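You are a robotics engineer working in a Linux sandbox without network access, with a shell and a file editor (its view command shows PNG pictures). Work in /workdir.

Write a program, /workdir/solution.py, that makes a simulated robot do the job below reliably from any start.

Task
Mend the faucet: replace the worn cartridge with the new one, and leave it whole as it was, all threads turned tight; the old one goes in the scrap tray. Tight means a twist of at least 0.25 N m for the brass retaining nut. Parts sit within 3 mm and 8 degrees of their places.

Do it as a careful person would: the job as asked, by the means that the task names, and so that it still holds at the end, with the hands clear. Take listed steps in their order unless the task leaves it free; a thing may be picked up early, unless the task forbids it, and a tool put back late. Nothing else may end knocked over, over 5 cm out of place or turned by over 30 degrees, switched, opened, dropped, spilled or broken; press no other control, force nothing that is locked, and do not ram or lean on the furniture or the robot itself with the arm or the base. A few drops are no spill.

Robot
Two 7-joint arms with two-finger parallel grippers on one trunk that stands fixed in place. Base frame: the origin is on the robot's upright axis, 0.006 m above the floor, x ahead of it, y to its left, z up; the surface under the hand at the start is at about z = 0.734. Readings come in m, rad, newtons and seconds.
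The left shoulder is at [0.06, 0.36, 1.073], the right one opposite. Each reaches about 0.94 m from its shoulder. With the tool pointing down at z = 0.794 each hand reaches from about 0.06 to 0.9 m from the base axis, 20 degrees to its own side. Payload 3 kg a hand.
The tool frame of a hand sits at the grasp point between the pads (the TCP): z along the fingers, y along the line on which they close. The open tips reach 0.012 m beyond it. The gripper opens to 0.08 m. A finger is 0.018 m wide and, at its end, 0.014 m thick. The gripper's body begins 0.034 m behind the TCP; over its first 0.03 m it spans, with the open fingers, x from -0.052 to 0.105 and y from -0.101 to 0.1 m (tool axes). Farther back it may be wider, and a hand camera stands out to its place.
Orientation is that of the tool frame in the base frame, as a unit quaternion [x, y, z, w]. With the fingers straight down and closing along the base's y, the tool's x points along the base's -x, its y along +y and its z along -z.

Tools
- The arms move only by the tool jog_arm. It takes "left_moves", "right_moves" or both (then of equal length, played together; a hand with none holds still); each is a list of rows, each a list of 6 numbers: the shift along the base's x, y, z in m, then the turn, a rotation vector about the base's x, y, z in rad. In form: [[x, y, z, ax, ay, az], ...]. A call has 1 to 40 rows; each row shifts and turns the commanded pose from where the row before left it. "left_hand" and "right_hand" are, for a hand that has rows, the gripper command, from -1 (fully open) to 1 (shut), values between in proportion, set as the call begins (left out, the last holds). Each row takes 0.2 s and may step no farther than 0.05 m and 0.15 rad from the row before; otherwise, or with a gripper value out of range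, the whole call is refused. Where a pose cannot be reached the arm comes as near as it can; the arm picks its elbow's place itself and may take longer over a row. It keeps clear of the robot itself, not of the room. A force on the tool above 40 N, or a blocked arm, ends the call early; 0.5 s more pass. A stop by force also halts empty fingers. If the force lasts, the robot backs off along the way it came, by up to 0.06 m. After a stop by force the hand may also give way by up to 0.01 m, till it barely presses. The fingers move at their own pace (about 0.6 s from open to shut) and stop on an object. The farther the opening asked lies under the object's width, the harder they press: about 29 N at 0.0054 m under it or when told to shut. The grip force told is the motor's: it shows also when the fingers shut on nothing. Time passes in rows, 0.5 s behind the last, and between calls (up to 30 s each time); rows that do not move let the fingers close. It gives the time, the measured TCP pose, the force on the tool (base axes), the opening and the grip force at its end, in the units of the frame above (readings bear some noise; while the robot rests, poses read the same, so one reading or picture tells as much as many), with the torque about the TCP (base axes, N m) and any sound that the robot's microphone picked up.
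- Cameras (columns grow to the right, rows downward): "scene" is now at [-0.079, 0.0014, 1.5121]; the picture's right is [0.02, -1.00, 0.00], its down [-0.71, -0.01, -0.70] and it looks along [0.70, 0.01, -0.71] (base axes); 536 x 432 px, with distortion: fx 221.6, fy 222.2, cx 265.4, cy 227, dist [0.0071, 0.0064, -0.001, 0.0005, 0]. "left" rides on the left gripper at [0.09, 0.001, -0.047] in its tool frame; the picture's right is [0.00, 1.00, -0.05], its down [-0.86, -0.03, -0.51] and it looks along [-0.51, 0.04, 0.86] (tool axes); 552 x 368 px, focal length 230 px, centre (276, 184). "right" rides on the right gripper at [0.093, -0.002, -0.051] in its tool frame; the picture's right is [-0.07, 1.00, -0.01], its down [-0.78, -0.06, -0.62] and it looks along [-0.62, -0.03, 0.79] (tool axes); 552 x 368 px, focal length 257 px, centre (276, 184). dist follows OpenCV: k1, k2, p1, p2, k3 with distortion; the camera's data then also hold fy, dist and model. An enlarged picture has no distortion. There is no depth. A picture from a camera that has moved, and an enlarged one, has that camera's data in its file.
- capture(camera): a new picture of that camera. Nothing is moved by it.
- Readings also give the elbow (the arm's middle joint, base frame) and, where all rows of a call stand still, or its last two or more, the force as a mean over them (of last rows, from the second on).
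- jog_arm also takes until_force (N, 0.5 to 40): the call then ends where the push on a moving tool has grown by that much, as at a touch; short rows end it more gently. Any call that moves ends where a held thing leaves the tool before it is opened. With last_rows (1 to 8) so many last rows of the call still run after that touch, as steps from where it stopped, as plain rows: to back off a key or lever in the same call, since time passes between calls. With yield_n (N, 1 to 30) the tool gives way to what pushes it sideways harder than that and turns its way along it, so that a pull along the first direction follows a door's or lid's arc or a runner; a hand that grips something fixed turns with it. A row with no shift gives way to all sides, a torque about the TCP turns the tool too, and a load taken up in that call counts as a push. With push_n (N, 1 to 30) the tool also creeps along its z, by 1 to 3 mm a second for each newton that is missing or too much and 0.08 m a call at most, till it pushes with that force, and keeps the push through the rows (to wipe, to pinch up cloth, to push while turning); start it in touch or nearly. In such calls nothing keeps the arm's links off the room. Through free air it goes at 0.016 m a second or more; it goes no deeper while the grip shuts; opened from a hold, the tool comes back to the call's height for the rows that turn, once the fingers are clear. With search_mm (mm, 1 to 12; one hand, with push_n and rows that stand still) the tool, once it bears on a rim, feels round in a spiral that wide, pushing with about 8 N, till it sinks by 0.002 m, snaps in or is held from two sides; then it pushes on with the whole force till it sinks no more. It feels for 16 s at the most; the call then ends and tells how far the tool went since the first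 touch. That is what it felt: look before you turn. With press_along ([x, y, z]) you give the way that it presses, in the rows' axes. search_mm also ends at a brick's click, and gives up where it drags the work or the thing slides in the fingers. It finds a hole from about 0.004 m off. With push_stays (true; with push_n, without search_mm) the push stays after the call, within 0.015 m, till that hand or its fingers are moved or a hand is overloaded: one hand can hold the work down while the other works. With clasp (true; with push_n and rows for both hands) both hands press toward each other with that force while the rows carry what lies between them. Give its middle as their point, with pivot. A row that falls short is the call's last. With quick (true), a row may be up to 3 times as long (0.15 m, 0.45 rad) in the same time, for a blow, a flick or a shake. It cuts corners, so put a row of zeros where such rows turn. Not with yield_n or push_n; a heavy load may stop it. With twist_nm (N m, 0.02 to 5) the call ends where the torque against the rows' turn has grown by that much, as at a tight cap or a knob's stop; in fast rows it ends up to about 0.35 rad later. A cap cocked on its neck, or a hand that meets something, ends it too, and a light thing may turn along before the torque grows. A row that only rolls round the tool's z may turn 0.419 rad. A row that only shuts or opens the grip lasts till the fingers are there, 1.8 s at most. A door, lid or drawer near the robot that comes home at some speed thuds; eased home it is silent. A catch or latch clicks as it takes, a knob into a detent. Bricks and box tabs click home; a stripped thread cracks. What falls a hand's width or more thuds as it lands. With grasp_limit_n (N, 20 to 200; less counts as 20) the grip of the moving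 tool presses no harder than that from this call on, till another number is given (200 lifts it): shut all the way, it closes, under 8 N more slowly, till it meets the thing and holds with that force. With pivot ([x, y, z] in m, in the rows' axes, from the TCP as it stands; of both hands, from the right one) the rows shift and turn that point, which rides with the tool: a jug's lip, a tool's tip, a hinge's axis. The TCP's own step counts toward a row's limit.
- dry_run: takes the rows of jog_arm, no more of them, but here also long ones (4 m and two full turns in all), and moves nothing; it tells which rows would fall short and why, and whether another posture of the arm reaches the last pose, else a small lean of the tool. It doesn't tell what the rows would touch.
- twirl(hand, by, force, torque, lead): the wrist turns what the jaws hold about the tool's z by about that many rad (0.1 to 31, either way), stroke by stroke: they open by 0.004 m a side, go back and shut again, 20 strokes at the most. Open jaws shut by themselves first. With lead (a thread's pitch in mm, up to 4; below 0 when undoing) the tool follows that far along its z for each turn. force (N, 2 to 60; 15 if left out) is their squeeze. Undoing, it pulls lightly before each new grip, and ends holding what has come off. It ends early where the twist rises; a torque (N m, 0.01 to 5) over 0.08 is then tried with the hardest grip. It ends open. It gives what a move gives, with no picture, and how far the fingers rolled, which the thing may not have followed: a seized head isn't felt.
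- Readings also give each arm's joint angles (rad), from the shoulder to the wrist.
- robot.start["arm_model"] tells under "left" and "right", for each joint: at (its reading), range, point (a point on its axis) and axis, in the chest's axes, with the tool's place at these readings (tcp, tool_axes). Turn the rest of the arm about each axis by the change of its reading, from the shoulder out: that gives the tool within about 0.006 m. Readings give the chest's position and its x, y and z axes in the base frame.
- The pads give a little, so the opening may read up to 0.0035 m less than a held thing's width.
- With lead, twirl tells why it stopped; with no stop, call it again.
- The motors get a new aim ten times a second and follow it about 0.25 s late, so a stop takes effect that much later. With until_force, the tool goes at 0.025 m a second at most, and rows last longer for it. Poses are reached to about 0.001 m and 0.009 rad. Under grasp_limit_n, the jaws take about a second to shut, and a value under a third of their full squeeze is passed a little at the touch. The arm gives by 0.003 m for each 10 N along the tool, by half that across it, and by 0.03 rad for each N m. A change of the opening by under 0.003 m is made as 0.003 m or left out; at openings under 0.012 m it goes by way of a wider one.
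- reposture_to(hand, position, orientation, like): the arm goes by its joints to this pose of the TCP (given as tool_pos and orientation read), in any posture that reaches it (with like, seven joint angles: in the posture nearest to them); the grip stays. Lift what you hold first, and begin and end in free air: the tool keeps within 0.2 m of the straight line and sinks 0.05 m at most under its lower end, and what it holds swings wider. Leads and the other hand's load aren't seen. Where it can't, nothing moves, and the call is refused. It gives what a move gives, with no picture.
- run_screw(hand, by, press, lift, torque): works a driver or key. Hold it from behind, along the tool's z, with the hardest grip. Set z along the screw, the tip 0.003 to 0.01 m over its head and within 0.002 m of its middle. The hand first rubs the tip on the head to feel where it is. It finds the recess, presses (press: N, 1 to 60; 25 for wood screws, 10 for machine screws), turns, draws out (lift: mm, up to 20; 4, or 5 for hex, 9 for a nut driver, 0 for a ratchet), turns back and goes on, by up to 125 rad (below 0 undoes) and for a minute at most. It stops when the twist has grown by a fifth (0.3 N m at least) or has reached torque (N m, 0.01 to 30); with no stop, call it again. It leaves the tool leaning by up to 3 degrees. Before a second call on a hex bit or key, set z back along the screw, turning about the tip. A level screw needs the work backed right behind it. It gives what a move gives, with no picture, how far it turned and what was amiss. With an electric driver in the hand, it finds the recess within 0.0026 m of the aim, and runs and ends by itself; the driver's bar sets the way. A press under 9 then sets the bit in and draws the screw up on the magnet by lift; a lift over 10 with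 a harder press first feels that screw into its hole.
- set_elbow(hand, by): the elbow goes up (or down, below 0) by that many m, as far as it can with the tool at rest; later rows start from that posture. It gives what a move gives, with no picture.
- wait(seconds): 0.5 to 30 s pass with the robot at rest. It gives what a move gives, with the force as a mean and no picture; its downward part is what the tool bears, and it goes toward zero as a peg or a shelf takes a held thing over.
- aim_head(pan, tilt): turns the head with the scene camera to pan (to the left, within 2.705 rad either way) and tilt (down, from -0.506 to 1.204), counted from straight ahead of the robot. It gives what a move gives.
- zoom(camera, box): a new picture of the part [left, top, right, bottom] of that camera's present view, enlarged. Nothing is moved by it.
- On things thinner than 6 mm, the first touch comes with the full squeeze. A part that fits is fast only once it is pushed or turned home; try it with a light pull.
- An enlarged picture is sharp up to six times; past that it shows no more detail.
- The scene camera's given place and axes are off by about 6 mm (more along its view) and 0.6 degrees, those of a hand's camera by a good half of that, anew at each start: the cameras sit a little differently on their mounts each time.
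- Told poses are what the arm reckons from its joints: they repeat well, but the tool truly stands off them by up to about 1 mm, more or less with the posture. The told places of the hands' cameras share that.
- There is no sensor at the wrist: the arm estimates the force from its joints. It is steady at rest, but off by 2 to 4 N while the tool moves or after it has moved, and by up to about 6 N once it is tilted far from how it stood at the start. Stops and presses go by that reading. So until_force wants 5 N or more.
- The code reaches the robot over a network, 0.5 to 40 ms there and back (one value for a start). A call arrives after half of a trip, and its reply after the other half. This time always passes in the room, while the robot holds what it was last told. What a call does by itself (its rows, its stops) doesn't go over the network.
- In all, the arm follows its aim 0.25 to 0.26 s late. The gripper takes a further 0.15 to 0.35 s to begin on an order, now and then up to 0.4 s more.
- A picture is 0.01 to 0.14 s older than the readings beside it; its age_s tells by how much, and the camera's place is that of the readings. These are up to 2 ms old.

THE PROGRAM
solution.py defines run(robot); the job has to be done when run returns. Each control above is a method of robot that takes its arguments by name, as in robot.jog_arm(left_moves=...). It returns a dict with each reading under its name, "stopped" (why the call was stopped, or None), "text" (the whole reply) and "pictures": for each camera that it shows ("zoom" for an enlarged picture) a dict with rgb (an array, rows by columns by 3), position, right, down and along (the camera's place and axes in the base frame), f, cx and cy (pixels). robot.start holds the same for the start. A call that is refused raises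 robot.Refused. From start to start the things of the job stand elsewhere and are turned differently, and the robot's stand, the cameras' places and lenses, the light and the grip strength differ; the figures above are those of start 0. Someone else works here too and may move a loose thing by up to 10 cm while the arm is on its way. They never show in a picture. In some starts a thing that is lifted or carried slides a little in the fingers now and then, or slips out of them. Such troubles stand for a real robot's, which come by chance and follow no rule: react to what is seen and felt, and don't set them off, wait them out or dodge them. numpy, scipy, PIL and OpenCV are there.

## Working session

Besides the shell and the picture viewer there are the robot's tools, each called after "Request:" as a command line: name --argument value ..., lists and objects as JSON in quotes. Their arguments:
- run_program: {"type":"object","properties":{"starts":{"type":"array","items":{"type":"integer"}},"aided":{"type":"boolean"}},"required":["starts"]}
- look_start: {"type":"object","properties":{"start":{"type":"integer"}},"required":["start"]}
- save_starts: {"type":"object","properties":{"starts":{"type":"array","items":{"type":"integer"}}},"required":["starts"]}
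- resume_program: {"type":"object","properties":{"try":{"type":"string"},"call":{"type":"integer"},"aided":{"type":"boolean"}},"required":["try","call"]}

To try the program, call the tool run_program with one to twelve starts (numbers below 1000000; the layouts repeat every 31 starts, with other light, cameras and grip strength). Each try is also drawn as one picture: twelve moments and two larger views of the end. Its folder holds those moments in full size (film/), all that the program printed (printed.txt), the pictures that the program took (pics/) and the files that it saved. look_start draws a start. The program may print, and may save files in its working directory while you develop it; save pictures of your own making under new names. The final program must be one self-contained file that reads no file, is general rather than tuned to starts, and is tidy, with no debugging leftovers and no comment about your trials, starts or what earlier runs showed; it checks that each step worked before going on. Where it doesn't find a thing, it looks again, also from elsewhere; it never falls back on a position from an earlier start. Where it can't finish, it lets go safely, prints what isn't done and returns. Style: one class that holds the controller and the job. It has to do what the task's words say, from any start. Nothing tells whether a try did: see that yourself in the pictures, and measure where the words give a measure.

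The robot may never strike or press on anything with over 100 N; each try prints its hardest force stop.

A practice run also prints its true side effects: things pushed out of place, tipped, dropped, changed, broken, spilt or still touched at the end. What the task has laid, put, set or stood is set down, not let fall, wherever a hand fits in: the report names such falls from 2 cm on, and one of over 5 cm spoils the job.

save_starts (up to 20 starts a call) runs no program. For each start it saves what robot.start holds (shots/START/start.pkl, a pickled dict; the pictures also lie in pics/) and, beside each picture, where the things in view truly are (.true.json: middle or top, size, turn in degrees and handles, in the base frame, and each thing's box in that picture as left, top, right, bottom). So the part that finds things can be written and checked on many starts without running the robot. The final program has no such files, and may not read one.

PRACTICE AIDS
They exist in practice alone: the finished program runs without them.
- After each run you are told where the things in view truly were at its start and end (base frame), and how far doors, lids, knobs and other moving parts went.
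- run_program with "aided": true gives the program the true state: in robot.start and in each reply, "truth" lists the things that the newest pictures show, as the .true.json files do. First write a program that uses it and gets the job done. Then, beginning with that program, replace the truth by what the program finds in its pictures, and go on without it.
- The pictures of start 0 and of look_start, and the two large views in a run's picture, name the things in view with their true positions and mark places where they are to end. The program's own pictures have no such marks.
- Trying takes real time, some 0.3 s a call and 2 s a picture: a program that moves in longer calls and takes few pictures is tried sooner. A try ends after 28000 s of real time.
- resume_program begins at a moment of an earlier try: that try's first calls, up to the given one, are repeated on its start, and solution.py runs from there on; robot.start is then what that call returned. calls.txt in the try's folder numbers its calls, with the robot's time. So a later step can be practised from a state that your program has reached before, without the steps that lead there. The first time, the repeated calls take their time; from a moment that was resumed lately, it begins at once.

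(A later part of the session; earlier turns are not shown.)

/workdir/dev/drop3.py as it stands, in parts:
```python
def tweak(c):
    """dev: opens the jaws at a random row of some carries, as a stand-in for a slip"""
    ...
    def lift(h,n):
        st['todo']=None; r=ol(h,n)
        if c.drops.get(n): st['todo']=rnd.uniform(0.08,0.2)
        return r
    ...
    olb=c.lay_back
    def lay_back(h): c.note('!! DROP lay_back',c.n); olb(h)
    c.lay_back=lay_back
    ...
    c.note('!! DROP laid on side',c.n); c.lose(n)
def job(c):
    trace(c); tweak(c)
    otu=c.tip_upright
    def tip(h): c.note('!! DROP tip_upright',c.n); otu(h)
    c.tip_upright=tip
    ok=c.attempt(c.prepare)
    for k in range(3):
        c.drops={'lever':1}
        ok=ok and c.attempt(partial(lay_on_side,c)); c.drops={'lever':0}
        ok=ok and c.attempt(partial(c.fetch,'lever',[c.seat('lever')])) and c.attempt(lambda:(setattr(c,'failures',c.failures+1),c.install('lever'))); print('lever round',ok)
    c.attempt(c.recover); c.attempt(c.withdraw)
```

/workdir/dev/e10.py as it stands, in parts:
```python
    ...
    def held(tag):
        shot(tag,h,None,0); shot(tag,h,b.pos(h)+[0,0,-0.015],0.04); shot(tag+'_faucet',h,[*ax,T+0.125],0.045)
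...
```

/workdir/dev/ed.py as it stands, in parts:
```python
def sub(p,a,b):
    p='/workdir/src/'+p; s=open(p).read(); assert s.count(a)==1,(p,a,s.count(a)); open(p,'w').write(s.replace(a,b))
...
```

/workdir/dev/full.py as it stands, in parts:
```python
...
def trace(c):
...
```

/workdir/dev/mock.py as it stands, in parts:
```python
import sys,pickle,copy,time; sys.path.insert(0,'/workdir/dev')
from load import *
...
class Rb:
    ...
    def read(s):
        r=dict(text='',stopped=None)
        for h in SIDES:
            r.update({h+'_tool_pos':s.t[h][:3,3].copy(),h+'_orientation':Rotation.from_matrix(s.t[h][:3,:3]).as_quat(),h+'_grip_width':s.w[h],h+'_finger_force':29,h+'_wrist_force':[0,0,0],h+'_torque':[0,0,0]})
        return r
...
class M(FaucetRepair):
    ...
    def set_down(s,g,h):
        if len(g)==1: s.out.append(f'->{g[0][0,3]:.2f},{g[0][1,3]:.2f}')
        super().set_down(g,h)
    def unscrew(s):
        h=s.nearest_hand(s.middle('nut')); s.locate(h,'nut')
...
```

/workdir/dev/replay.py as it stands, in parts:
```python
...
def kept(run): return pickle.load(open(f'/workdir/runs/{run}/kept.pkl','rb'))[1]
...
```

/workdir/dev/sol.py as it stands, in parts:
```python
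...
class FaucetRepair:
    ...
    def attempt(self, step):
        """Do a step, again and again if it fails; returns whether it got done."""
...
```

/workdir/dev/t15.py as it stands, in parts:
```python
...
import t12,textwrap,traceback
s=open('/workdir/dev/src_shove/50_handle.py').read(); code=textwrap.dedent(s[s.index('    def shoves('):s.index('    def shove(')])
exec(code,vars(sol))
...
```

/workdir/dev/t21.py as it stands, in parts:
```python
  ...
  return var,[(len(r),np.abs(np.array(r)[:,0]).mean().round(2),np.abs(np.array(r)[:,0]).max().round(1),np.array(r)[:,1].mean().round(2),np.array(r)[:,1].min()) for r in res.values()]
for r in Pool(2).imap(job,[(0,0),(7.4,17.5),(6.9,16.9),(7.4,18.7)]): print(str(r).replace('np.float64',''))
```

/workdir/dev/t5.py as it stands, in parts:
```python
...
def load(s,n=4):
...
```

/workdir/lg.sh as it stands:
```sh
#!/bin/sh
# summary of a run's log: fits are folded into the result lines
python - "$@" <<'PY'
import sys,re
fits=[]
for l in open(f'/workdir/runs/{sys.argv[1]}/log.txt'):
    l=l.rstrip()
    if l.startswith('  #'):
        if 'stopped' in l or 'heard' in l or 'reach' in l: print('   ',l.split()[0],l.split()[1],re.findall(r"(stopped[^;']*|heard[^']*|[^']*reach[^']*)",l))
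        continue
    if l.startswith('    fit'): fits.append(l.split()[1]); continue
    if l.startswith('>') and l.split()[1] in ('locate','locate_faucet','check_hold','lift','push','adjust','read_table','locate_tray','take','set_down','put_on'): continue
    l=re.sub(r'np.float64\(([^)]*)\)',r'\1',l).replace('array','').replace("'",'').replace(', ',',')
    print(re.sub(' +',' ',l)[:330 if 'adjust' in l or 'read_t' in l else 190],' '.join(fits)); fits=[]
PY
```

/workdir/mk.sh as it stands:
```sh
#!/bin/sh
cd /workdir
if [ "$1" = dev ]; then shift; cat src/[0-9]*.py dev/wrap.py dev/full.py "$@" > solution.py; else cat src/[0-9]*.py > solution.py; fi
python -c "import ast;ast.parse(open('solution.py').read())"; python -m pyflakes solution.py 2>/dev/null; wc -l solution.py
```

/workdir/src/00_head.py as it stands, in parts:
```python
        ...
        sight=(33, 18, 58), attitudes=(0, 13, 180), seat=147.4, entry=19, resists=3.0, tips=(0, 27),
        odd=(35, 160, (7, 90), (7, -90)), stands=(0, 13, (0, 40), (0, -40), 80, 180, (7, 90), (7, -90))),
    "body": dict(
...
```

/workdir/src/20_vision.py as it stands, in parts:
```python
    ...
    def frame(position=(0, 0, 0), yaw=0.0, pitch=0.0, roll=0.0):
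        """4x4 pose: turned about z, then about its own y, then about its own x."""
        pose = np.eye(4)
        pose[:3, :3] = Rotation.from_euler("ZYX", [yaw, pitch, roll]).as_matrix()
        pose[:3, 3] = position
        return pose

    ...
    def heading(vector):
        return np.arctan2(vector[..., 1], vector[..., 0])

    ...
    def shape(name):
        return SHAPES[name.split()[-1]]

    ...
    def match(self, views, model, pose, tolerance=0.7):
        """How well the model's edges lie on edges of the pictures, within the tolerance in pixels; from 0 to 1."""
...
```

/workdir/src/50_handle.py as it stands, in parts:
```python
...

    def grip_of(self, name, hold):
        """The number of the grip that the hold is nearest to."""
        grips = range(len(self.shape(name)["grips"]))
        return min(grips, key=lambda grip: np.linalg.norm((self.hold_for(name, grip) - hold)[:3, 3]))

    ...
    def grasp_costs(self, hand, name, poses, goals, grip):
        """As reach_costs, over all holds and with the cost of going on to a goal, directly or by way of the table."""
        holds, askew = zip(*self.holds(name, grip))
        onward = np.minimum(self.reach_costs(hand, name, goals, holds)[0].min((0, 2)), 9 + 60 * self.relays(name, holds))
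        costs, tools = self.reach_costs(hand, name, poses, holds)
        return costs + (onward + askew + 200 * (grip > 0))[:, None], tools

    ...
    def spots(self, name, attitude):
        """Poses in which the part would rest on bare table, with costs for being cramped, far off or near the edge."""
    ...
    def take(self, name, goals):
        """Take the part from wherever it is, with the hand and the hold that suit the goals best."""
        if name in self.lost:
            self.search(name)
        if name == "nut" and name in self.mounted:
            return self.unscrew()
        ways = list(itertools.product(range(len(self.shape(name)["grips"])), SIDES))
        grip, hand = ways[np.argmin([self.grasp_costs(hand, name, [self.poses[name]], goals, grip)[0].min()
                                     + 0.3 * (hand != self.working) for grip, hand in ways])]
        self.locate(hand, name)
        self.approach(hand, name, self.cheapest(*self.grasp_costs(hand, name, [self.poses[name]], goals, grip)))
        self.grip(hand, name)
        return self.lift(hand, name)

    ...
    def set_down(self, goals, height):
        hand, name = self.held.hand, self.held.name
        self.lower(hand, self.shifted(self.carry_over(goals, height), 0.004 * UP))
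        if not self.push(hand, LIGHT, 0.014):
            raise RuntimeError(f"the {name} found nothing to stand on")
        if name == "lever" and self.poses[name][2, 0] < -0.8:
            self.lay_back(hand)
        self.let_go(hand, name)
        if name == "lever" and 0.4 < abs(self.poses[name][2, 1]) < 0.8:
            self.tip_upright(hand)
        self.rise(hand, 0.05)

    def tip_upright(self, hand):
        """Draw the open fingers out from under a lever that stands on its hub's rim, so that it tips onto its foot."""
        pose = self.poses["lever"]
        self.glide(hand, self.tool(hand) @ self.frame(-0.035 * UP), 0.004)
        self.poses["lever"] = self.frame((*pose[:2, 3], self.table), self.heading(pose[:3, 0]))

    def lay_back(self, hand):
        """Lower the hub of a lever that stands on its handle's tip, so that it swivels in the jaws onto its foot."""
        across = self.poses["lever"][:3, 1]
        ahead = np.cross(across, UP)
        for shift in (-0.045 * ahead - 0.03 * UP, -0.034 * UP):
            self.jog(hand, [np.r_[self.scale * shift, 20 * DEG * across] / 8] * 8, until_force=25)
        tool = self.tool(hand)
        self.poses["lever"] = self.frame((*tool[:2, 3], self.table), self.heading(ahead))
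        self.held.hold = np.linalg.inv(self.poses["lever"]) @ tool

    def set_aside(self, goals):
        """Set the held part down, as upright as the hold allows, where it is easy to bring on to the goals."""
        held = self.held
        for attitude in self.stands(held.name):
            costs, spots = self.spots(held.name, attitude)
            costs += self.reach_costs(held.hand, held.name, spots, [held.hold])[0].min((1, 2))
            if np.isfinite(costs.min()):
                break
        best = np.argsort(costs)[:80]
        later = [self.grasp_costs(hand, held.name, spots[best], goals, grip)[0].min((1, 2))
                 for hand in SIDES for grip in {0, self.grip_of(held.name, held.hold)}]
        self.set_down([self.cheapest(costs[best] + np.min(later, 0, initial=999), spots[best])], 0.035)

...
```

```bash
cd /workdir && cat > /tmp/e.py <<'EOF'
import sys,re; sys.path.insert(0,'/workdir/dev')
from ed import *
sub('00_head.py','stands=(0, 13, (0, 40), (0, -40), 80, 180, (7, 90), (7, -90))','stands=(0, 13, 80, 180, (0, 158), (0, -158), (7, 90), (7, -90))')
sub('50_handle.py','''        if name == "lever" and 0.4 < abs(self.poses[name][2, 1]) < 0.8:
            self.tip_upright(hand)
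''','')
p='/workdir/src/50_handle.py'; s=open(p).read(); a=s.index('    def tip_upright'); b=s.index('    def lay_back'); open(p,'w').write(s[:a]+s[b:])
sub('50_handle.py','''        later = [self.grasp_costs(hand, held.name, spots[best], goals, grip)[0].min((1, 2))
                 for hand in SIDES for grip in {0, self.grip_of(held.name, held.hold)}]
''','''        grips = self.grips(held.name) if self.grip_of(held.name, held.hold) else [0]
        later = [self.grasp_costs(hand, held.name, spots[best], goals, grip)[0].min((1, 2))
                 for hand in SIDES for grip in grips]
''')
sub('50_handle.py','''    def grip_of(self, name, hold):
        """The number of the grip that the hold is nearest to."""
        grips = range(len(self.shape(name)["grips"]))
        return min(grips,''','''    def grips(self, name):
        return range(len(self.shape(name)["grips"]))

    def grip_of(self, name, hold):
        """The number of the grip that the hold is nearest to."""
        return min(self.grips(name),''')
sub('50_handle.py','itertools.product(range(len(self.shape(name)["grips"])), SIDES)','itertools.product(self.grips(name), SIDES)')
s=open('/workdir/dev/mock.py').read()
s=s.replace("""        super().set_down(g,h)
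""","""        n=s.held.name; super().set_down(g,h); p=s.poses[n]
        if n=='lever' and p[2,2]<-0.9: s.poses[n]=s.frame((*p[:2,3],s.table+0.027*s.scale),s.heading(p[:3,0]),0,np.pi)
""")
open('/workdir/dev/mock.py','w').write(s)
EOF
python /tmp/e.py; SIDE=1 OMP_NUM_THREADS=1 python dev/mock.py 11,12 | sed 's/new:.*\[/[/; s/Trouble: the hand has no room or no reach there./NOROOM/; s/lever://g' | cut -c1-180
```

```text
0/11 [(7, 90)] r12 ->0.71,-0.40 r30 ->0.49,-0.17 r50 ->0.49,-0.19 l0 OK t335 cpu5 span0.684 far0.17
1/11 [(7, 90)] l12 ->0.63,0.17 l50 ->0.62,0.22 l50 ->0.69,0.33 l0 OK t349 cpu5 span0.698 far0.26
2/11 [(7, 90)] NOROOM r21 ->0.49,-0.08 l50 ->0.52,-0.02 r0 OK t328 cpu5 span0.692 far0.17
3/11 [(7, 90)] r12 ->0.70,-0.27 r30 ->0.49,-0.03 l50 ->0.52,0.04 r0 OK t330 cpu5 span0.699 far0.16
4/11 [(7, -90)] r12 ->0.64,-0.37 r50 ->0.58,-0.36 r50 ->0.64,-0.50 r0 OK t335 cpu5 span0.654 far0.17
5/11 [(7, -90)] l12 ->0.63,0.45 l50 ->0.64,0.49 l0 OK t295 cpu4 span0.703 far0.17
6/11 [(7, 90)] l12 ->0.50,-0.14 r30 ->0.52,-0.20 r50 ->0.52,-0.19 r0 OK t355 cpu5 span0.695 far0.17
7/11 [(7, -90)] l7 ->0.71,0.30 l12 ->0.65,0.27 l50 ->0.64,0.36 l50 ->0.72,0.47 Trouble: no hand can bring the lever to its place. l0 OK t361 cpu5 span0.699 far0.20
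8/11 [(7, -90)] NOROOM r7 ->0.51,-0.10 r12 ->0.48,-0.09 r50 ->0.61,-0.39 r50 ->0.49,-0.13 Trouble: no hand can bring the lever to its place. r10 OK t368 cpu6 span0.700 far0.17
9/11 [(7, -90)] r12 ->0.53,0.11 l30 ->0.49,0.17 l50 ->0.53,0.31 l0 OK t330 cpu5 span0.687 far0.17
10/11 [(7, -90)] l12 ->0.63,0.36 l50 ->0.66,0.42 l50 ->0.72,0.47 l0 OK t329 cpu5 span0.697 far0.20
11/11 [(7, -90)] l7 ->0.65,0.47 l12 ->0.60,0.47 l30 ->0.64,0.48 l50 ->0.66,0.55 Trouble: no hand can bring the lever to its place. l0 OK t388 cpu6 span0.708 far0.20
12/11 [(7, 90)] r12 ->0.50,-0.44 r50 ->0.55,0.22 l50 ->0.74,0.30 l30 OK t372 cpu5 span0.704 far0.26
13/11 [(7, -90)] l7 ->0.65,0.29 l12 ->0.60,0.33 l50 ->0.64,0.34 l50 ->0.53,0.34 Trouble: no hand can bring the lever to its place. l10 OK t366 cpu6 span0.697 far0.20
14/11 [(7, 90)] l12 ->0.50,-0.19 r30 ->0.60,-0.25 r50 ->0.49,-0.22 l0 OK t343 cpu5 span0.694 far0.17
15/11 [(7, 90)] l7 ->0.62,0.41 l12 ->0.68,0.39 l40 ->0.66,0.55 l0 OK t330 cpu5 span0.709 far0.17
0/12 [(7, -90)] NOROOM Not done: fit the lever. t280 cpu4 span0.680 far0.17
1/12 [(7, -90)] l12 ->0.63,0.19 l50 ->0.64,0.31 l50 ->0.69,0.33 l0 OK t341 cpu5 span0.698 far0.26
2/12 [(7, -90)] r12 ->0.50,-0.06 r50 ->0.49,0.08 l50 ->0.52,-0.02 r0 OK t331 cpu5 span0.692 far0.17
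3/12 [(7, -90)] r12 ->0.48,-0.03 r30 ->0.49,-0.03 l50 ->0.52,0.04 r0 OK t318 cpu5 span0.699 far0.16
4/12 [(7, -90)] NOROOM Not done: fit the lever. t291 cpu5 span0.700 far0.20
5/12 [(7, 90)] NOROOM Not done: fit the lever. t271 cpu4 span0.703 far0.17
6/12 [(7, 90)] r12 ->0.49,-0.19 l30 ->0.55,0.48 l50 ->0.64,0.50 l0 OK t353 cpu5 span0.695 far0.17
7/12 [(7, -90)] l41 ->0.66,0.30 l50 ->0.64,0.36 l50 ->0.72,0.47 l0 OK t327 cpu5 span0.699 far0.20
8/12 [(7, -90)] NOROOM l7 ->0.51,-0.05 l12 ->0.47,-0.14 r50 ->0.49,-0.13 r10 OK t368 cpu7 span0.700 far0.17
9/12 [(7, 90)] r12 ->0.56,0.16 r50 ->0.50,0.14 l50 ->0.53,0.31 l0 OK t338 cpu5 span0.687 far0.17
10/12 [(7, 90)] l7 ->0.64,0.35 l12 ->0.71,0.33 l30 ->0.69,0.36 l50 ->0.72,0.47 Trouble: no hand can bring the lever to its place. l0 OK t362 cpu5 span0.697 far0.17
11/12 [(7, -90)] l12 ->0.60,0.47 l30 ->0.64,0.48 l50 ->0.66,0.55 l0 OK t359 cpu5 span0.708 far0.20
12/12 [(7, 90)] NOROOM Not done: fit the lever. t269 cpu4 span0.698 far0.33
13/12 [(7, 90)] l7 ->0.62,0.35 l12 ->0.63,0.28 l50 ->0.53,0.34 l10 OK t332 cpu5 span0.697 far0.26
14/12 [(7, 90)] l12 ->0.50,-0.19 r30 ->0.60,-0.25 r50 ->0.49,-0.22 l0 OK t340 cpu5 span0.694 far0.17
15/12 [(7, 90)] l12 ->0.68,0.39 l40 ->0.66,0.55 l0 OK t308 cpu4 span0.709 far0.17
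```

```bash
cd /workdir && python - <<'EOF'
s=open('dev/drop2.py').read()
s=s[:s.index('def job(c):')]+'''def job(c):
    trace(c); tweak(c)
    ok=c.attempt(c.prepare)
    for k in range(5):
        c.drops={'lever':1}
        ok=ok and c.attempt(partial(c.take_off,'lever')) and c.attempt(partial(c.install,'lever')); print('round',ok)
    c.attempt(c.recover); c.attempt(c.withdraw)
'''
open('dev/drop3.py','w').write(s.replace('rnd.uniform(0.08,0.2)','rnd.uniform(0.11,0.17)'))
EOF
./mk.sh dev dev/drop3.py
```

```text
1559 solution.py
```

Request:
run_program --starts '[190,191,194,197,220,223,226]' --aided true

```text
start 190: the program ran to its end; ended at 1080 s after 781 calls; force stops 0; side effects: fc lever was dropped, not set down; picture: runs/034_start190/film.png
truly, at the start (base frame, m): kitchen faucet middle [0.571, 0.029, 0.804], turned -104.0 degrees; new cartridge middle [0.594, -0.246, 0.788], turned -55.0 degrees; dome cover middle [0.582, 0.005, 0.862], turned -104.0 degrees; faucet lever middle [0.57, 0.037, 0.901], turned -104.0 degrees; scrap tray top [0.602, 0.269, 0.751], turned -56.0 degrees; white parts tray middle [0.575, -0.229, 0.756], turned -66.0 degrees; red bumper box middle [0.409, -0.329, 0.759], turned -80.0 degrees; scrap tray middle [0.602, 0.269, 0.765], turned -56.0 degrees
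truly, at the end (base frame, m): kitchen faucet middle [0.57, 0.028, 0.804], turned -104.0 degrees; new cartridge middle [0.594, -0.246, 0.788], turned -55.0 degrees; dome cover middle [0.582, 0.004, 0.862], turned -104.0 degrees; faucet lever middle [0.57, 0.037, 0.901], turned -104.0 degrees; worn cartridge middle [0.582, 0.005, 0.869], turned -104.0 degrees; scrap tray top [0.602, 0.269, 0.751], turned -56.0 degrees

start 191: the program ran to its end; ended at 759 s after 491 calls; force stops 0; side effects: fc lever was dropped, not set down; picture: runs/034_start191/film.png
truly, at the start (base frame, m): kitchen faucet middle [0.754, 0.106, 0.8], turned 119.0 degrees; new cartridge middle [0.726, 0.337, 0.784], turned 129.0 degrees; dome cover middle [0.73, 0.116, 0.856], turned 119.0 degrees; faucet lever middle [0.76, 0.101, 0.893], turned 119.0 degrees; scrap tray top [0.804, -0.113, 0.749], turned 84.0 degrees; faucet leaflet middle [0.479, 0.108, 0.877], turned 85.0 degrees; scrap tray middle [0.804, -0.113, 0.763], turned 84.0 degrees
truly, at the end (base frame, m): kitchen faucet middle [0.753, 0.107, 0.8], turned 119.0 degrees; new cartridge middle [0.856, 0.433, 0.762], turned -82.0 degrees; dome cover middle [0.729, 0.116, 0.856], turned 119.0 degrees; faucet lever middle [0.62, 0.261, 0.757], turned 59.0 degrees; worn cartridge middle [0.729, 0.116, 0.862], turned 120.0 degrees; scrap tray top [0.804, -0.113, 0.749], turned 84.0 degrees

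start 194: the program ran to its end; ended at 1027 s after 766 calls; force stops 0; side effects: fc lever was dropped, not set down; picture: runs/034_start194/film.png
truly, at the start (base frame, m): kitchen faucet middle [0.661, -0.077, 0.789], turned -100.0 degrees; new cartridge middle [0.581, -0.273, 0.773], turned -45.0 degrees; dome cover middle [0.674, -0.1, 0.848], turned -100.0 degrees; faucet lever middle [0.66, -0.068, 0.887], turned -100.0 degrees; scrap tray top [0.592, 0.22, 0.736], turned -84.0 degrees; white parts tray middle [0.593, -0.273, 0.74], turned -88.0 degrees; red bumper box middle [0.403, -0.419, 0.744], turned -81.0 degrees; scrap tray middle [0.592, 0.22, 0.748], turned -84.0 degrees
truly, at the end (base frame, m): kitchen faucet middle [0.661, -0.077, 0.789], turned -100.0 degrees; new cartridge middle [0.581, -0.273, 0.773], turned -45.0 degrees; dome cover middle [0.675, -0.1, 0.848], turned -100.0 degrees; faucet lever middle [0.66, -0.068, 0.887], turned -100.0 degrees; worn cartridge middle [0.675, -0.1, 0.855], turned -100.0 degrees; scrap tray top [0.592, 0.22, 0.736], turned -84.0 degrees; red bumper box middle [0.403, -0.419, 0.744], turned -81.0 degrees

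start 197: the program ran to its end; ended at 1219 s after 529 calls; force stops 0; side effects: fc lever was dropped, not set down; picture: runs/034_start197/film.png
truly, at the start (base frame, m): kitchen faucet middle [0.797, 0.142, 0.792], turned 95.0 degrees; new cartridge middle [0.753, 0.393, 0.775], turned 26.0 degrees; dome cover middle [0.778, 0.161, 0.85], turned 95.0 degrees; faucet lever middle [0.8, 0.134, 0.889], turned 95.0 degrees; scrap tray top [0.847, -0.089, 0.739], turned 113.0 degrees; faucet leaflet middle [0.535, 0.121, 0.867], turned 96.0 degrees; scrap tray middle [0.847, -0.089, 0.752], turned 113.0 degrees
truly, at the end (base frame, m): kitchen faucet middle [0.797, 0.142, 0.792], turned 95.0 degrees; new cartridge middle [0.753, 0.393, 0.775], turned 26.0 degrees; dome cover middle [0.778, 0.161, 0.85], turned 95.0 degrees; faucet lever middle [0.716, 0.264, 0.765], turned 159.0 degrees; worn cartridge middle [0.778, 0.161, 0.857], turned 95.0 degrees; scrap tray top [0.847, -0.089, 0.739], turned 113.0 degrees

start 220: the program ran to its end; ended at 979 s after 687 calls; force stops 0; side effects: none; picture: runs/034_start220/film.png
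truly, at the start (base frame, m): kitchen faucet middle [0.701, -0.02, 0.791], turned -125.0 degrees; new cartridge middle [0.601, -0.248, 0.777], turned -49.0 degrees; dome cover middle [0.703, -0.045, 0.846], turned -125.0 degrees; faucet lever middle [0.703, -0.012, 0.882], turned -125.0 degrees; scrap tray top [0.615, 0.222, 0.742], turned -107.0 degrees; white parts tray middle [0.578, -0.236, 0.747], turned -107.0 degrees; scrap tray middle [0.615, 0.222, 0.756], turned -107.0 degrees; red bumper box middle [0.429, -0.361, 0.751], turned -81.0 degrees
truly, at the end (base frame, m): kitchen faucet middle [0.699, -0.021, 0.791], turned -125.0 degrees; new cartridge middle [0.601, -0.248, 0.777], turned -49.0 degrees; dome cover middle [0.701, -0.046, 0.846], turned -125.0 degrees; faucet lever middle [0.608, 0.02, 0.751], turned -69.0 degrees; worn cartridge middle [0.701, -0.046, 0.852], turned -125.0 degrees; scrap tray top [0.615, 0.222, 0.742], turned -107.0 degrees; red bumper box middle [0.429, -0.361, 0.751], turned -81.0 degrees

start 223: the program ran to its end; ended at 533 s after 339 calls; force stops 0; side effects: fc lever was dropped, not set down; picture: runs/034_start223/film.png
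truly, at the start (base frame, m): kitchen faucet middle [0.549, 0.062, 0.802], turned -83.0 degrees; new cartridge middle [0.664, -0.23, 0.785], turned -3.0 degrees; dome cover middle [0.569, 0.043, 0.862], turned -83.0 degrees; faucet lever middle [0.546, 0.07, 0.903], turned -83.0 degrees; scrap tray top [0.642, 0.288, 0.747], turned -80.0 degrees; white parts tray middle [0.665, -0.205, 0.752], turned -95.0 degrees
truly, at the end (base frame, m): kitchen faucet middle [0.549, 0.062, 0.802], turned -83.0 degrees; new cartridge middle [0.664, -0.23, 0.785], turned -3.0 degrees; dome cover middle [0.569, 0.043, 0.862], turned -83.0 degrees; faucet lever middle [0.524, -0.081, 0.756], turned 1.0 degrees; worn cartridge middle [0.569, 0.043, 0.87], turned -83.0 degrees; scrap tray top [0.642, 0.288, 0.747], turned -80.0 degrees; red bumper box middle [0.41, -0.345, 0.755], turned -53.0 degrees

start 226: the program ran to its end; ended at 259 s after 163 calls; force stops 0; side effects: none; picture: runs/034_start226/film.png
truly, at the start (base frame, m): kitchen faucet middle [0.639, 0.018, 0.799], turned -147.0 degrees; new cartridge middle [0.629, -0.228, 0.783], turned 151.0 degrees; dome cover middle [0.631, -0.008, 0.859], turned -147.0 degrees; faucet lever middle [0.645, 0.025, 0.899], turned -147.0 degrees; scrap tray top [0.709, 0.233, 0.745], turned -114.0 degrees; scrap tray middle [0.709, 0.233, 0.76], turned -114.0 degrees; red bumper box middle [0.433, -0.368, 0.753], turned -82.0 degrees; white parts tray middle [0.615, -0.226, 0.75], turned -68.0 degrees
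truly, at the end (base frame, m): kitchen faucet middle [0.639, 0.018, 0.799], turned -147.0 degrees; new cartridge middle [0.629, -0.228, 0.783], turned 152.0 degrees; dome cover middle [0.631, -0.008, 0.859], turned -147.0 degrees; faucet lever middle [0.778, -0.203, 0.75], turned 60.0 degrees; worn cartridge middle [0.631, -0.008, 0.866], turned -147.0 degrees; scrap tray top [0.709, 0.233, 0.745], turned -114.0 degrees; red bumper box middle [0.433, -0.368, 0.753], turned -82.0 degrees
```

```bash
cd /workdir && for s in 190 191 194 197 220 223 226; do echo "== $s"; ./lg.sh 034_start$s | grep -E "^(< search|!!)|left the tool" | sed -E 's/^< search \(lever,(\[[^]]*\]) ypr (\[[^]]*\]).*/S\1\2/; s/!! DROP lever.*height/D/; s/!! DROP lay_back/LB/; s/!! Trouble: the lever DROP.//; s/!! Trouble: the hand has no room or no reach there./NOROOM/; s/!! round True/\n/; s/!! Trouble: //; s/stopped in row.*(left the tool|force on)/\1/' | cut -c1-110 | uniq | tr -d '\n' | sed 's/ D /\n D /g'; echo; done
```

```text
== 190
D 0.183 off 0.171  S[695.5,-92.1,772.8][105.2,0.0,180.0]LB 168 
 D 0.183 off 0.122  S[615.0,-123.8,749.6][56.7,-5.5,1.0]
 D 0.184 off 0.146  S[726.3,-75.7,751.6][107.4,13.0,0.0]NOROOM 
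 D 0.183 off 0.121  S[612.5,-72.7,775.8][33.0,29.9,-0.6]
 D 0.184 off 0.147  S[660.8,-90.3,773.2][90.5,0.0,-180.0]LB 724  
== 191
D 0.177 off 0.137  S[701.9,246.2,745.1][-51.8,-4.8,-0.8]    #111 188.2 ['left the tool']the lever slipped out of the fingers. S[672.2,349.3,747.8][-67.4,13.0,0.0]the left hand was stopped: force on the tool changed by as much as was asked; the commanded pose now lies on t
 D 0.177 off 0.136  S[667.9,266.0,768.9][122.0,0.0,-180.0]LB 309 
 D 0.177 off 0.137  S[648.3,282.5,760.5][-120.1,7.8,91.8]NOROOM the left hand was stopped: force on the tool changed by as much as was asked; the commanded pose now lies on t!! round False 
== 194
D 0.121 off 0.141  S[560.1,-23.0,758.0][75.0,2.2,-179.3]NOROOM LB 206 
 D 0.12 off 0.142  S[530.6,-31.0,758.0][59.8,0.0,180.0]LB 324 
 D 0.162 off 0.12  S[562.7,-94.9,757.8][63.3,0.0,180.0]LB 469 
 D 0.078 off 0.163  S[496.3,-79.8,736.1][47.6,13.0,-0.0]
 D 0.121 off 0.142  S[527.3,-82.8,736.2][62.2,13.0,-0.0] 
== 197
D 0.183 off 0.139  !! TRUTH lever [([0.716,0.264,0.765],159.0,89,[0.721,0.809])] 0.3 0.28 0.24 0.29 0.26 0.33 0.18 0.24 0.2 0.24 the lever was not found. !! TRUTH lever [([0.716,0.264,0.765],159.0,89,[0.721,0.809])] 0.33 0.14 0.17 0.21 0.15 0.21 0.35 0.18 0.16 0.2the lever was not found. !! TRUTH lever [([0.716,0.264,0.765],159.0,89,[0.721,0.809])] 0.36 0.17 0.24 0.28 0.21 0.3 0.43 0.16 0.28 0.32the lever was not found. S[609.5,57.7,750.7][94.3,1.4,79.3]NOROOM the lever is not where it should be. 0.23 0.25!! TRUTH lever [([0.716,0.264,0.765],159.0,89,[0.721,0.809])] 0.34 0.23 0.25 0.19 0.22 0.5 0.16 0.18 0.24 0.17the lever was not found. !! TRUTH lever [([0.716,0.264,0.765],159.0,89,[0.721,0.809])] 0.35 0.21 0.29 0.14 0.24 0.42 0.23 0.25 0.3 0.22the lever was not found. !! round False 
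== 220
D 0.154 off 0.12  S[575.6,-31.7,741.3][60.3,13.0,-0.0]
 D 0.074 off 0.162  S[504.5,44.2,761.7][39.7,0.0,180.0]LB 264 
 D 0.114 off 0.141  S[554.2,-28.1,741.3][58.3,13.0,0.0]
 D 0.114 off 0.141  S[558.1,-8.6,741.3][70.5,13.0,0.0]
 D 0.114 off 0.14  S[630.0,-5.9,753.2][110.8,7.2,-89.0]NOROOM !! round False 
== 223
D 0.189 off 0.12  S[577.1,-53.6,790.2][160.2,0.0,-180.0]LB 134 
 D 0.17 off 0.156  S[582.3,-98.0,760.5][176.7,9.2,90.1]NOROOM the left hand was stopped: force on the tool changed by as much as was asked; the commanded pose now lies on tNOROOM the left hand was stopped: force on the tool changed by as much as was asked; the commanded pose now lies on t!! round False 
== 226
D 0.186 off 0.163  S[774.5,-165.1,745.1][-83.9,13.0,0.0]NOROOM !! round False 
```

```bash
cd /workdir && cat > dev/slips.py <<'EOF'
import glob,re
n=0;lifts=0
for f in sorted(glob.glob('/workdir/runs/0[2-9]*_start*/log.txt')):
    L=open(f).read().split('\n'); t0=None; T=None; k=0
    if not any(l.startswith('> lift') for l in L): continue
    n+=1
    for i,l in enumerate(L):
        if l.startswith('< adjust'): T=float(re.findall(r"'\[[^]]*, ([\d.]+)\] ypr",l)[0])/1e3
        m=re.match(r'  #\d+ ([\d.]+) \w+ .*?-> \[([^]]*)\]',l)
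        if m: t=float(m[1]); p=[float(x) for x in m[2].split(',')]
        if l.startswith('> lift'): t0=t; p0=p; name=l.split("'")[3]; k+=1; lifts+=1
        if 'slipped out' in l: print(f.split('/')[-2],k,name,f'dt {t-t0:.1f} from {p0[2]-T:.3f} at {p[2]-T:.3f} dxy {((p[0]-p0[0])**2+(p[1]-p0[1])**2)**.5:.3f}')
print(n,lifts)
EOF
python dev/slips.py; ls runs/032_start159
```

```text
025_start1 3 nut dt 2.6 from 0.124 at 0.208 dxy 0.001
025_start9 3 nut dt 1.8 from 0.139 at 0.174 dxy 0.001
026_start44 5 new cartridge dt 1.4 from 0.072 at 0.113 dxy 0.000
026_start45 4 worn cartridge dt 3.1 from 0.152 at 0.215 dxy 0.143
027_start63 5 worn cartridge dt 1.2 from 0.016 at 0.047 dxy 0.000
028_start101 9 nut dt 2.5 from 0.031 at 0.100 dxy 0.055
028_start107 6 worn cartridge dt 1.4 from 0.017 at 0.057 dxy 0.001
028_start107 10 nut dt 1.1 from 0.033 at 0.065 dxy 0.000
028_start94 4 nut dt 1.6 from 0.023 at 0.063 dxy 0.000
029_start125 2 lever dt 3.2 from 0.019 at 0.053 dxy 0.134
029_start132 5 nut dt 0.8 from 0.024 at 0.036 dxy 0.000
029_start136 8 nut dt 1.3 from 0.028 at 0.066 dxy 0.000
032_start159 3 nut dt 4.2 from 0.135 at 0.215 dxy 0.118
032_start159 6 new cartridge dt 2.7 from 0.069 at 0.152 dxy 0.071
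032_start163 8 lever dt 2.4 from 0.015 at 0.112 dxy 0.032
032_start163 10 lever dt 6.9 from 0.018 at 0.115 dxy 0.032
034_start191 2 lever dt 4.1 from 0.017 at 0.136 dxy 0.115
85 690
calls.txt
film
film.png
kept.pkl
log.txt
pics
printed.txt
solution.py
```

```bash
cd /workdir && for s in 191 223; do grep -E "^< locate \('lever|force on the tool changed.*'\]|^!! Tr" runs/034_start$s/log.txt | sed -E 's/\["(left|right) joints.*//; s/np.float64//; s/\[.stopped.*//' | cut -c1-200 | tail -24 | grep -v "was stopped"; echo; done; diff <(cat dev/src_027/*.py) <(cat dev/src_shove/*.py) | grep -A45 "def shove" | cut -c3-
```

```text
< locate ('lever', '[634.4, 474.2, 747.5] ypr [-114.8, 13.0, 0.0]', 'over seat', (-133.0), 371.3, ([0.619, 0.443, 0.753], 29.0, 13, [0.728, 0.778])) cpu 1.0
< locate ('lever', '[729.3, 115.3, 880.4] ypr [-27.9, 0.0, 0.0]', 'over seat', (0.1), 0.1, ([0.758, 0.099, 0.893], 117.0, 0, [0.881, 0.906])) cpu 0.9
< locate ('lever', '[729.4, 115.2, 880.2] ypr [-27.9, 0.0, 0.0]', 'over seat', (-0.0), 0.1, ([0.758, 0.099, 0.893], 117.0, 0, [0.881, 0.906])) cpu 1.0
!! Trouble: the lever DROP.
< locate ('lever', '[667.8, 265.9, 768.7] ypr [122.0, 0.0, 180.0]', 'over seat', (-111.5), 162.8, ([0.65, 0.294, 0.757], -24.0, 179, [0.744, 0.77])) cpu 0.6
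< locate ('lever', '[607.2, 446.1, 768.6] ypr [-120.9, 0.0, -180.0]', 'over seat', (-111.6), 352.8, ([0.591, 0.418, 0.757], 95.0, 179, [0.744, 0.77])) cpu 0.6
< locate ('lever', '[677.8, 556.1, 747.6] ypr [-71.2, 13.0, 0.0]', 'over seat', (-132.6), 443.9, ([0.689, 0.523, 0.753], 74.0, 13, [0.728, 0.778])) cpu 0.9
< locate ('lever', '[729.3, 115.2, 880.2] ypr [-26.2, 0.0, 0.0]', 'over seat', (-0.4), 0.2, ([0.759, 0.101, 0.893], 120.0, 0, [0.881, 0.906])) cpu 0.9
< locate ('lever', '[729.4, 115.1, 880.3] ypr [-25.2, 0.0, 0.0]', 'over seat', (-0.3), 0.3, ([0.759, 0.101, 0.893], 120.0, 0, [0.881, 0.906])) cpu 0.9
!! Trouble: the lever DROP.
< locate ('lever', '[648.1, 282.5, 760.6] ypr [-120.2, 7.8, 91.8]', 'over seat', (-120.0), 185.8, ([0.621, 0.261, 0.757], 60.0, 90, [0.702, 0.812])) cpu 0.4
!! Trouble: the hand has no room or no reach there.
< locate ('lever', '[647.9, 282.4, 760.7] ypr [-120.7, 7.8, 91.8]', 'over seat', (-119.9), 185.9, ([0.621, 0.261, 0.757], 60.0, 90, [0.702, 0.812])) cpu 0.4
!! Trouble: the hand has no room or no reach there.
< locate ('lever', '[648.1, 282.3, 760.3] ypr [-120.6, 7.8, 91.8]', 'over seat', (-120.2), 185.6, ([0.621, 0.261, 0.757], 60.0, 90, [0.702, 0.812])) cpu 0.4
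!! Trouble: the hand has no room or no reach there.
< locate ('lever', '[648.5, 282.5, 759.8] ypr [-120.2, 7.8, 91.8]', 'over seat', (-120.7), 185.7, ([0.621, 0.261, 0.757], 60.0, 90, [0.702, 0.812])) cpu 0.4
!! Trouble: the hand has no room or no reach there.
< locate ('lever', '[647.8, 282.4, 760.9] ypr [-120.7, 7.8, 91.8]', 'over seat', (-119.7), 185.9, ([0.621, 0.261, 0.757], 60.0, 90, [0.702, 0.812])) cpu 0.4
!! Trouble: the hand has no room or no reach there.
< locate ('lever', '[648.0, 282.5, 760.2] ypr [-120.6, 7.8, 91.8]', 'over seat', (-120.4), 185.8, ([0.621, 0.261, 0.757], 60.0, 90, [0.702, 0.812])) cpu 0.4
!! Trouble: the hand has no room or no reach there.
< locate ('lever', '[648.3, 282.4, 760.3] ypr [-120.2, 7.8, 91.8]', 'over seat', (-120.3), 185.7, ([0.621, 0.261, 0.757], 60.0, 90, [0.702, 0.812])) cpu 0.4

< locate ('lever', '[569.3, 42.8, 889.0] ypr [132.5, 0.0, 0.0]', 'over seat', (-0.3), 0.7, ([0.546, 0.07, 0.903], -83.0, 0, [0.89, 0.917])) cpu 1.1
!! Trouble: the lever DROP.
< locate ('lever', '[577.0, -53.6, 790.1] ypr [160.2, 0.0, 180.0]', 'over seat', (-99.2), 96.2, ([0.544, -0.041, 0.777], 14.0, 179, [0.762, 0.791])) cpu 0.8
< locate ('lever', '[538.6, -220.4, 746.7] ypr [117.3, 13.0, 0.0]', 'over seat', (-142.6), 264.4, ([0.522, -0.186, 0.752], -99.0, 13, [0.725, 0.779])) cpu 0.9
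< locate ('lever', '[569.3, 42.7, 889.6] ypr [131.4, 0.0, 0.0]', 'over seat', (0.5), 0.2, ([0.546, 0.07, 0.903], -84.0, 0, [0.89, 0.917])) cpu 1.0
< locate ('lever', '[569.3, 42.8, 889.2] ypr [131.3, 0.0, 0.0]', 'over seat', (0.1), 0.2, ([0.546, 0.07, 0.903], -84.0, 0, [0.89, 0.917])) cpu 1.0
!! Trouble: the lever DROP.
< locate ('lever', '[581.3, -98.9, 760.8] ypr [177.9, 9.2, 90.1]', 'over seat', (-128.3), 142.3, ([0.548, -0.083, 0.756], -2.0, 90, [0.697, 0.816])) cpu 0.4
!! Trouble: the hand has no room or no reach there.
< locate ('lever', '[581.5, -99.0, 760.7] ypr [178.4, 9.2, 90.1]', 'over seat', (-128.4), 142.5, ([0.548, -0.083, 0.756], -2.0, 90, [0.697, 0.816])) cpu 0.4
< locate ('lever', '[577.0, -98.8, 760.3] ypr [178.2, 9.2, 90.1]', 'over seat', (-128.8), 141.9, ([0.543, -0.083, 0.756], -3.0, 89, [0.696, 0.816])) cpu 0.4
!! Trouble: the hand has no room or no reach there.
< locate ('lever', '[576.9, -98.6, 760.4] ypr [177.8, 9.2, 90.1]', 'over seat', (-128.7), 141.8, ([0.543, -0.083, 0.756], -3.0, 89, [0.696, 0.816])) cpu 0.4
< locate ('lever', '[570.6, -97.2, 760.6] ypr [179.8, 9.2, 90.1]', 'over seat', (-128.5), 140.1, ([0.536, -0.082, 0.756], -2.0, 89, [0.696, 0.816])) cpu 0.4
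< locate ('lever', '[570.6, -97.2, 760.4] ypr [179.3, 9.2, 90.1]', 'over seat', (-128.7), 140.1, ([0.536, -0.082, 0.756], -1.0, 89, [0.696, 0.816])) cpu 0.4
< locate ('lever', '[564.4, -95.2, 761.1] ypr [-179.3, 9.2, 90.1]', 'over seat', (-128.0), 138.2, ([0.53, -0.081, 0.756], 0.0, 89, [0.696, 0.816])) cpu 0.4

    def shoves(self, name, goals):
        """The ways to push a part to where it can be gripped: cost, hand, and the tool's first and last pose."""
        (box, half), others = self.boxes_of(name)[0], self.obstacles([name])
        centres = np.array([pose[:3, 3] for pose, _ in self.boxes_of(name)])
        stances = np.array([self.frame(centres[0] + 0.005 * UP, side, lean * DEG) @ self.frame(yaw=turn) @ DOWN
                            for side, lean, turn in itertools.product(TURNS, (0, 25, 50), TURNS[::3])])
        for hand, heading, length in itertools.product(SIDES, TURNS, (0.025, 0.05, 0.09)):
            way = self.frame(yaw=heading)[:3, 0]
            gaps = self.distance(centres + np.linspace(0, length, 10)[:, None, None] * way, others)
            if np.all(gaps > np.minimum(gaps[0], half[0]) - 0.003):
                back = np.linalg.norm(way @ box[:3, :3] * half) + 0.02
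                tools = [self.shifted(stances, (gone - back) * way) for gone in np.linspace(0, length + 0.01, 4)]
                costs = sum(self.effort(hand, poses, 0, [name]) for poses in tools) / 4 + 3 * stances[:, 2, 2]
                costs += self.grasp_costs(hand, name, [self.shifted(self.poses[name], length * way)], goals)[0].min()
                yield costs.min(), (hand, tools[0][costs.argmin()], tools[-1][costs.argmin()])

    def shove(self, name, goals):
        """With the shut fingers, push a part from where it cannot be gripped to where it can."""
        cost, plan = min(self.shoves(name, goals), key=lambda entry: entry[0], default=(np.inf, None))
        if np.isinf(cost):
            raise RuntimeError(f"no hand can get at the {name}")
        hand, first, last = plan
        self.set_jaws(hand, 0)
        self.travel(hand, self.shifted(first, 0.015 * UP))
        self.lower(hand, first)
        self.lose(name)
        self.glide(hand, last, 0.005, until_force=11)
        self.glide(hand, self.shifted(first, 0.015 * UP), 0.01)

93,1094c1130,1131
        hand = min(SIDES, key=lambda hand: self.grasp_costs(hand, name, [self.poses[name]], goals)[0].min()
                   + 0.3 * (hand != self.working))
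-
        hand = min(SIDES, key=lambda hand: (self.grasp_costs(hand, name, [self.poses[name]], goals)[0].min()
                                            + 0.3 * (hand != self.working), hand != self.nearest_hand(self.middle(name))))
96c1133,1137
        self.approach(hand, name, self.cheapest(*self.grasp_costs(hand, name, [self.poses[name]], goals)))
-
        costs, tools = self.grasp_costs(hand, name, [self.poses[name]], goals)
        if np.isinf(costs.min()) and self.off_axis(self.poses[name]) > 0.02:
            self.shove(name, goals)
            raise RuntimeError(f"the {name} had to be pushed into the open")
        self.approach(hand, name, self.cheapest(costs, tools))
18c1159,1160
        self.check_hold()
-
        if self.tilt(goal) < 45 * DEG:
            self.check_hold()
```

```bash
cd /workdir && for s in 191 223; do grep -E "^  #.*force on the tool changed" runs/034_start$s/log.txt | cut -c1-210; done; python - <<'EOF'
import cv2,numpy as np,pickle
ims=[]
for s in (191,197,220,223,226):
    t,k=pickle.load(open(f'/workdir/runs/034_start{s}/kept.pkl','rb'))
    caps=[x for x in k if x['kind']=='capture' and x['args'] and x['args'][0]=='lever']
    ims.append(np.array(caps[0 if s==197 else -1]['picture']['rgb']))
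    if s==191: ims.append(np.array(caps[2]['picture']['rgb']))
cv2.imwrite('/workdir/pics/m.png',np.vstack([np.hstack(ims[:3]),np.hstack(ims[3:])])[...,::-1])
EOF
```

```text
  #136 240.9 jog_arm l (13, [-0.2, -0.2, -63.1, 0.1, -0.0, -0.1]) {'until_force': 11} -> [0.6747, 0.3452, 0.7934] F [-0.4, -0.3, -0.3] M [-0.04, -0.16, -0.03] w 0.0476 0.1 q7 1.014 ["left joints allow a turn ab
  #487 748.9 jog_arm l (13, [0.5, -0.5, -62.1, -0.3, 0.1, 0.1]) {'until_force': 11} -> [0.6439, 0.2849, 0.7799] F [0.8, -0.4, -0.5] M [0.28, -0.23, 0.13] w 0.0478 0.0 q7 -3.267 ["left joints allow a turn about 
  #275 442.0 jog_arm l (13, [0.5, 0.1, -64.5, 0.1, -0.4, -0.1]) {'until_force': 11} -> [0.5814, -0.0945, 0.7768] F [-2.3, 0.6, -3.3] M [0.2, -0.28, -0.05] w 0.0508 0.1 q7 -0.485 ["left joints allow a turn about
  #297 469.3 jog_arm l (13, [0.1, 0.1, -64.0, -0.2, 0.1, -0.3]) {'until_force': 11} -> [0.5773, -0.0937, 0.7774] F [-2.4, 0.5, -4.0] M [0.2, -0.32, -0.03] w 0.0508 0.1 q7 -0.476 ["left joints allow a turn about
  #309 487.4 jog_arm l (13, [0.6, 1.3, -63.3, 0.1, -0.2, 0.4]) {'until_force': 11} -> [0.5705, -0.0923, 0.776] F [-3.1, 0.3, -3.9] M [0.17, -0.39, -0.14] w 0.0508 0.1 q7 -0.468 ["left joints allow a turn about 
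  #322 504.0 jog_arm l (13, [-0.1, -0.2, -63.7, 0.1, 0.2, -0.6]) {'until_force': 11} -> [0.5708, -0.0925, 0.7761] F [-3.4, 1.3, -1.5] M [0.1, -0.32, -0.13] w 0.0508 0.0 q7 -0.469 ["left joints allow a turn abou
  #334 522.1 jog_arm l (13, [-0.5, 0.1, -63.9, -0.4, 0.1, -0.2]) {'until_force': 11} -> [0.5647, -0.0907, 0.7769] F [-5.3, 0.1, -1.7] M [0.15, -0.33, -0.12] w 0.0508 0.2 q7 -0.435 ["left joints allow a turn abo
```

View /workdir/pics/m.png

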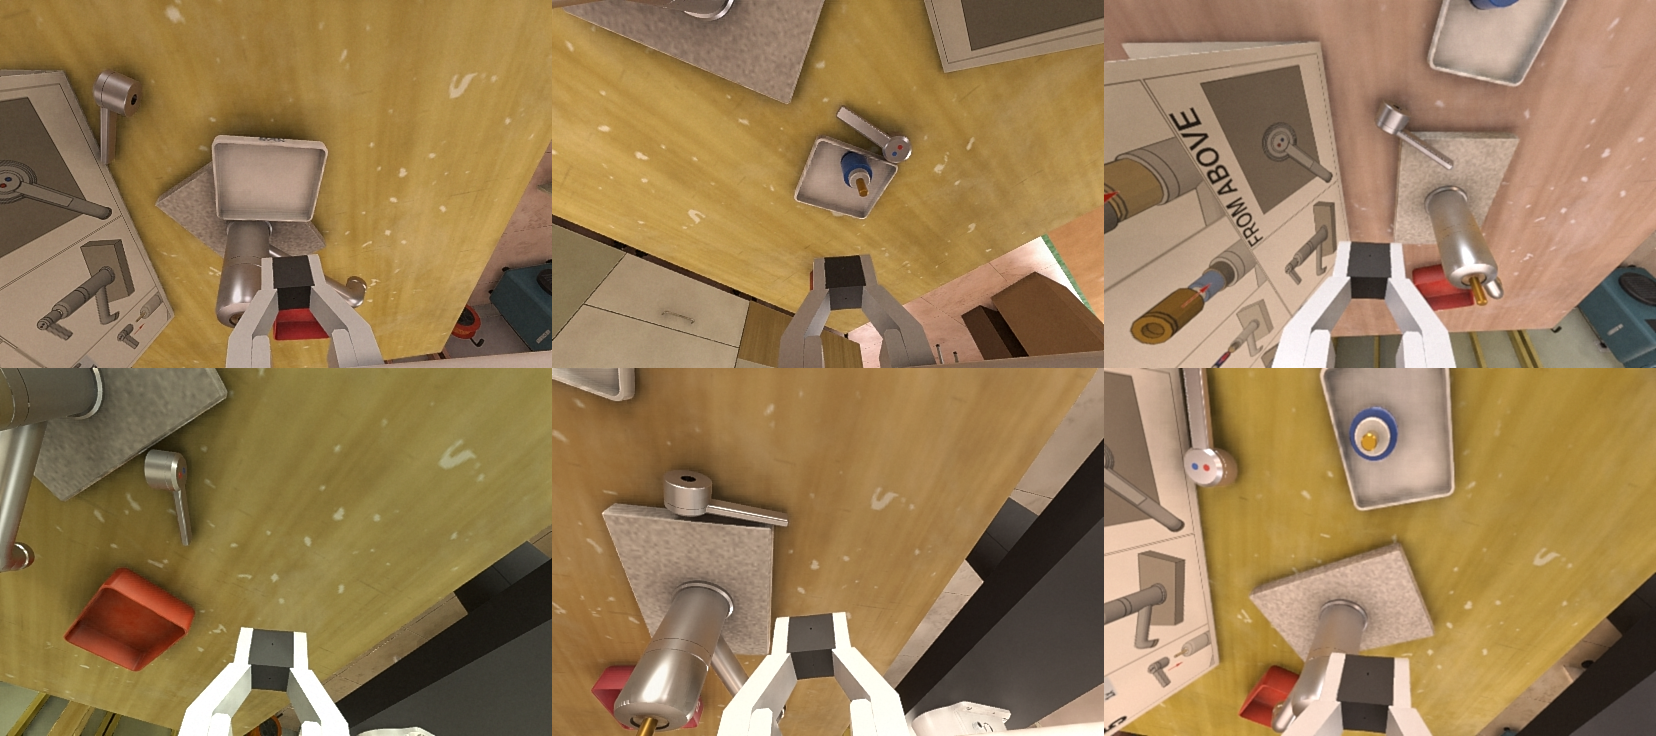

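```bash
cd /workdir && ./mk.sh && awk 'length>120{print FILENAME":"FNR": "$0}' src/*.py; python - <<'EOF'
import re
s=open('/workdir/solution.py').read()
for n in re.findall(r'def (\w+)',s)+re.findall(r'\b([A-Z_]{3,})\b',s):
    if len(re.findall(r'\b'+n+r'\b',s))<2: print('unused',n)
EOF
python --version
```

```text
1442 solution.py
src/00_head.py:37:         rims=[(17.8, 0.5), (18.5, 5.2), (18.4, 9.2), (17.7, 42.0), (12.7, 42.0), (12.6, 51.3), (5.0, 52.2), (5.2, 76.2)],
src/00_head.py:99:                         + [(0.09, 0, -0.055, 0.022), (0.06, 0, -0.085, 0.028), (0, 0, -0.15, 0.075), (0, 0, -0.22, 0.07)])
src/20_vision.py:90:             red, green, blue = np.log(cv2.GaussianBlur(view.rgb.astype(np.float32), (0, 0), 0.9) + 25).transpose(2, 0, 1)
src/20_vision.py:183:         if shown[0][0] == "lever":  # seen edge-on, its many parallel edges must not all count for one line in the picture
src/30_motion.py:51:             if abs(self.opening(hand) - opening) < 0.003 or (opening == 0 and self.readings[f"{hand}_finger_force"] > 12):
src/30_motion.py:63:         return np.array([list(itertools.product(*zip(low - margin, high + margin))) for low, high in self.size(name, "boxes")])
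src/30_motion.py:68:         return self.fingers(hand) + [box for name in loose for box in self.placed(self.poses[name], self.corners(name, 2 * MM))]
src/40_find.py:17:             maps.append(colours - np.median(colours[shown[-1] & plain], 0) if (shown[-1] & plain).any() else 0 * colours)
src/40_find.py:47:         """The new cartridge is the thing beside the faucet that most views show bluest; returns whether there is one."""
src/40_find.py:242:         """Look for a lost part, lying or leaning, on faucet, slab, table and trays: where it was last, then all over."""
src/40_find.py:248:         for centre, spread, leaning in ((last, 0.13, ()), (last, 0.3, ()), (last, 0.15 - 0.06 * (self.failures % 2), odd),
src/50_handle.py:20:         """Costs and poses of the tool, for each pose of the part, each hold, and each turn that its shape leaves free."""
src/50_handle.py:52:         onward = np.minimum(self.reach_costs(hand, name, goals, holds)[0].min((0, 2)), 9 + 60 * self.relays(name, holds))
src/50_handle.py:144:         tool = goal @ held.hold if self.near(goal @ held.hold, tool, 0.015, 6 * DEG) else self.cheapest(costs[..., :1], tools)
src/50_handle.py:306:         if self.height_over_seat(name) > play or self.off_axis(pose) > 0.004 or max(self.tilt(pose), abs(turn)) > 5 * DEG:
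src/60_job.py:82:         steps += [(f"fit the {name}", partial(self.install, name)) for name in ("new cartridge", "nut", "dome", "lever")]
unused __init__
unused on_level
unused ZYX
unused INTER_LINEAR
unused MORPH_ELLIPSE
unused RETR_LIST
unused CHAIN_APPROX_SIMPLE
unused MORPH_CLOSE
unused MORPH_OPEN
Python 3.13.15
```

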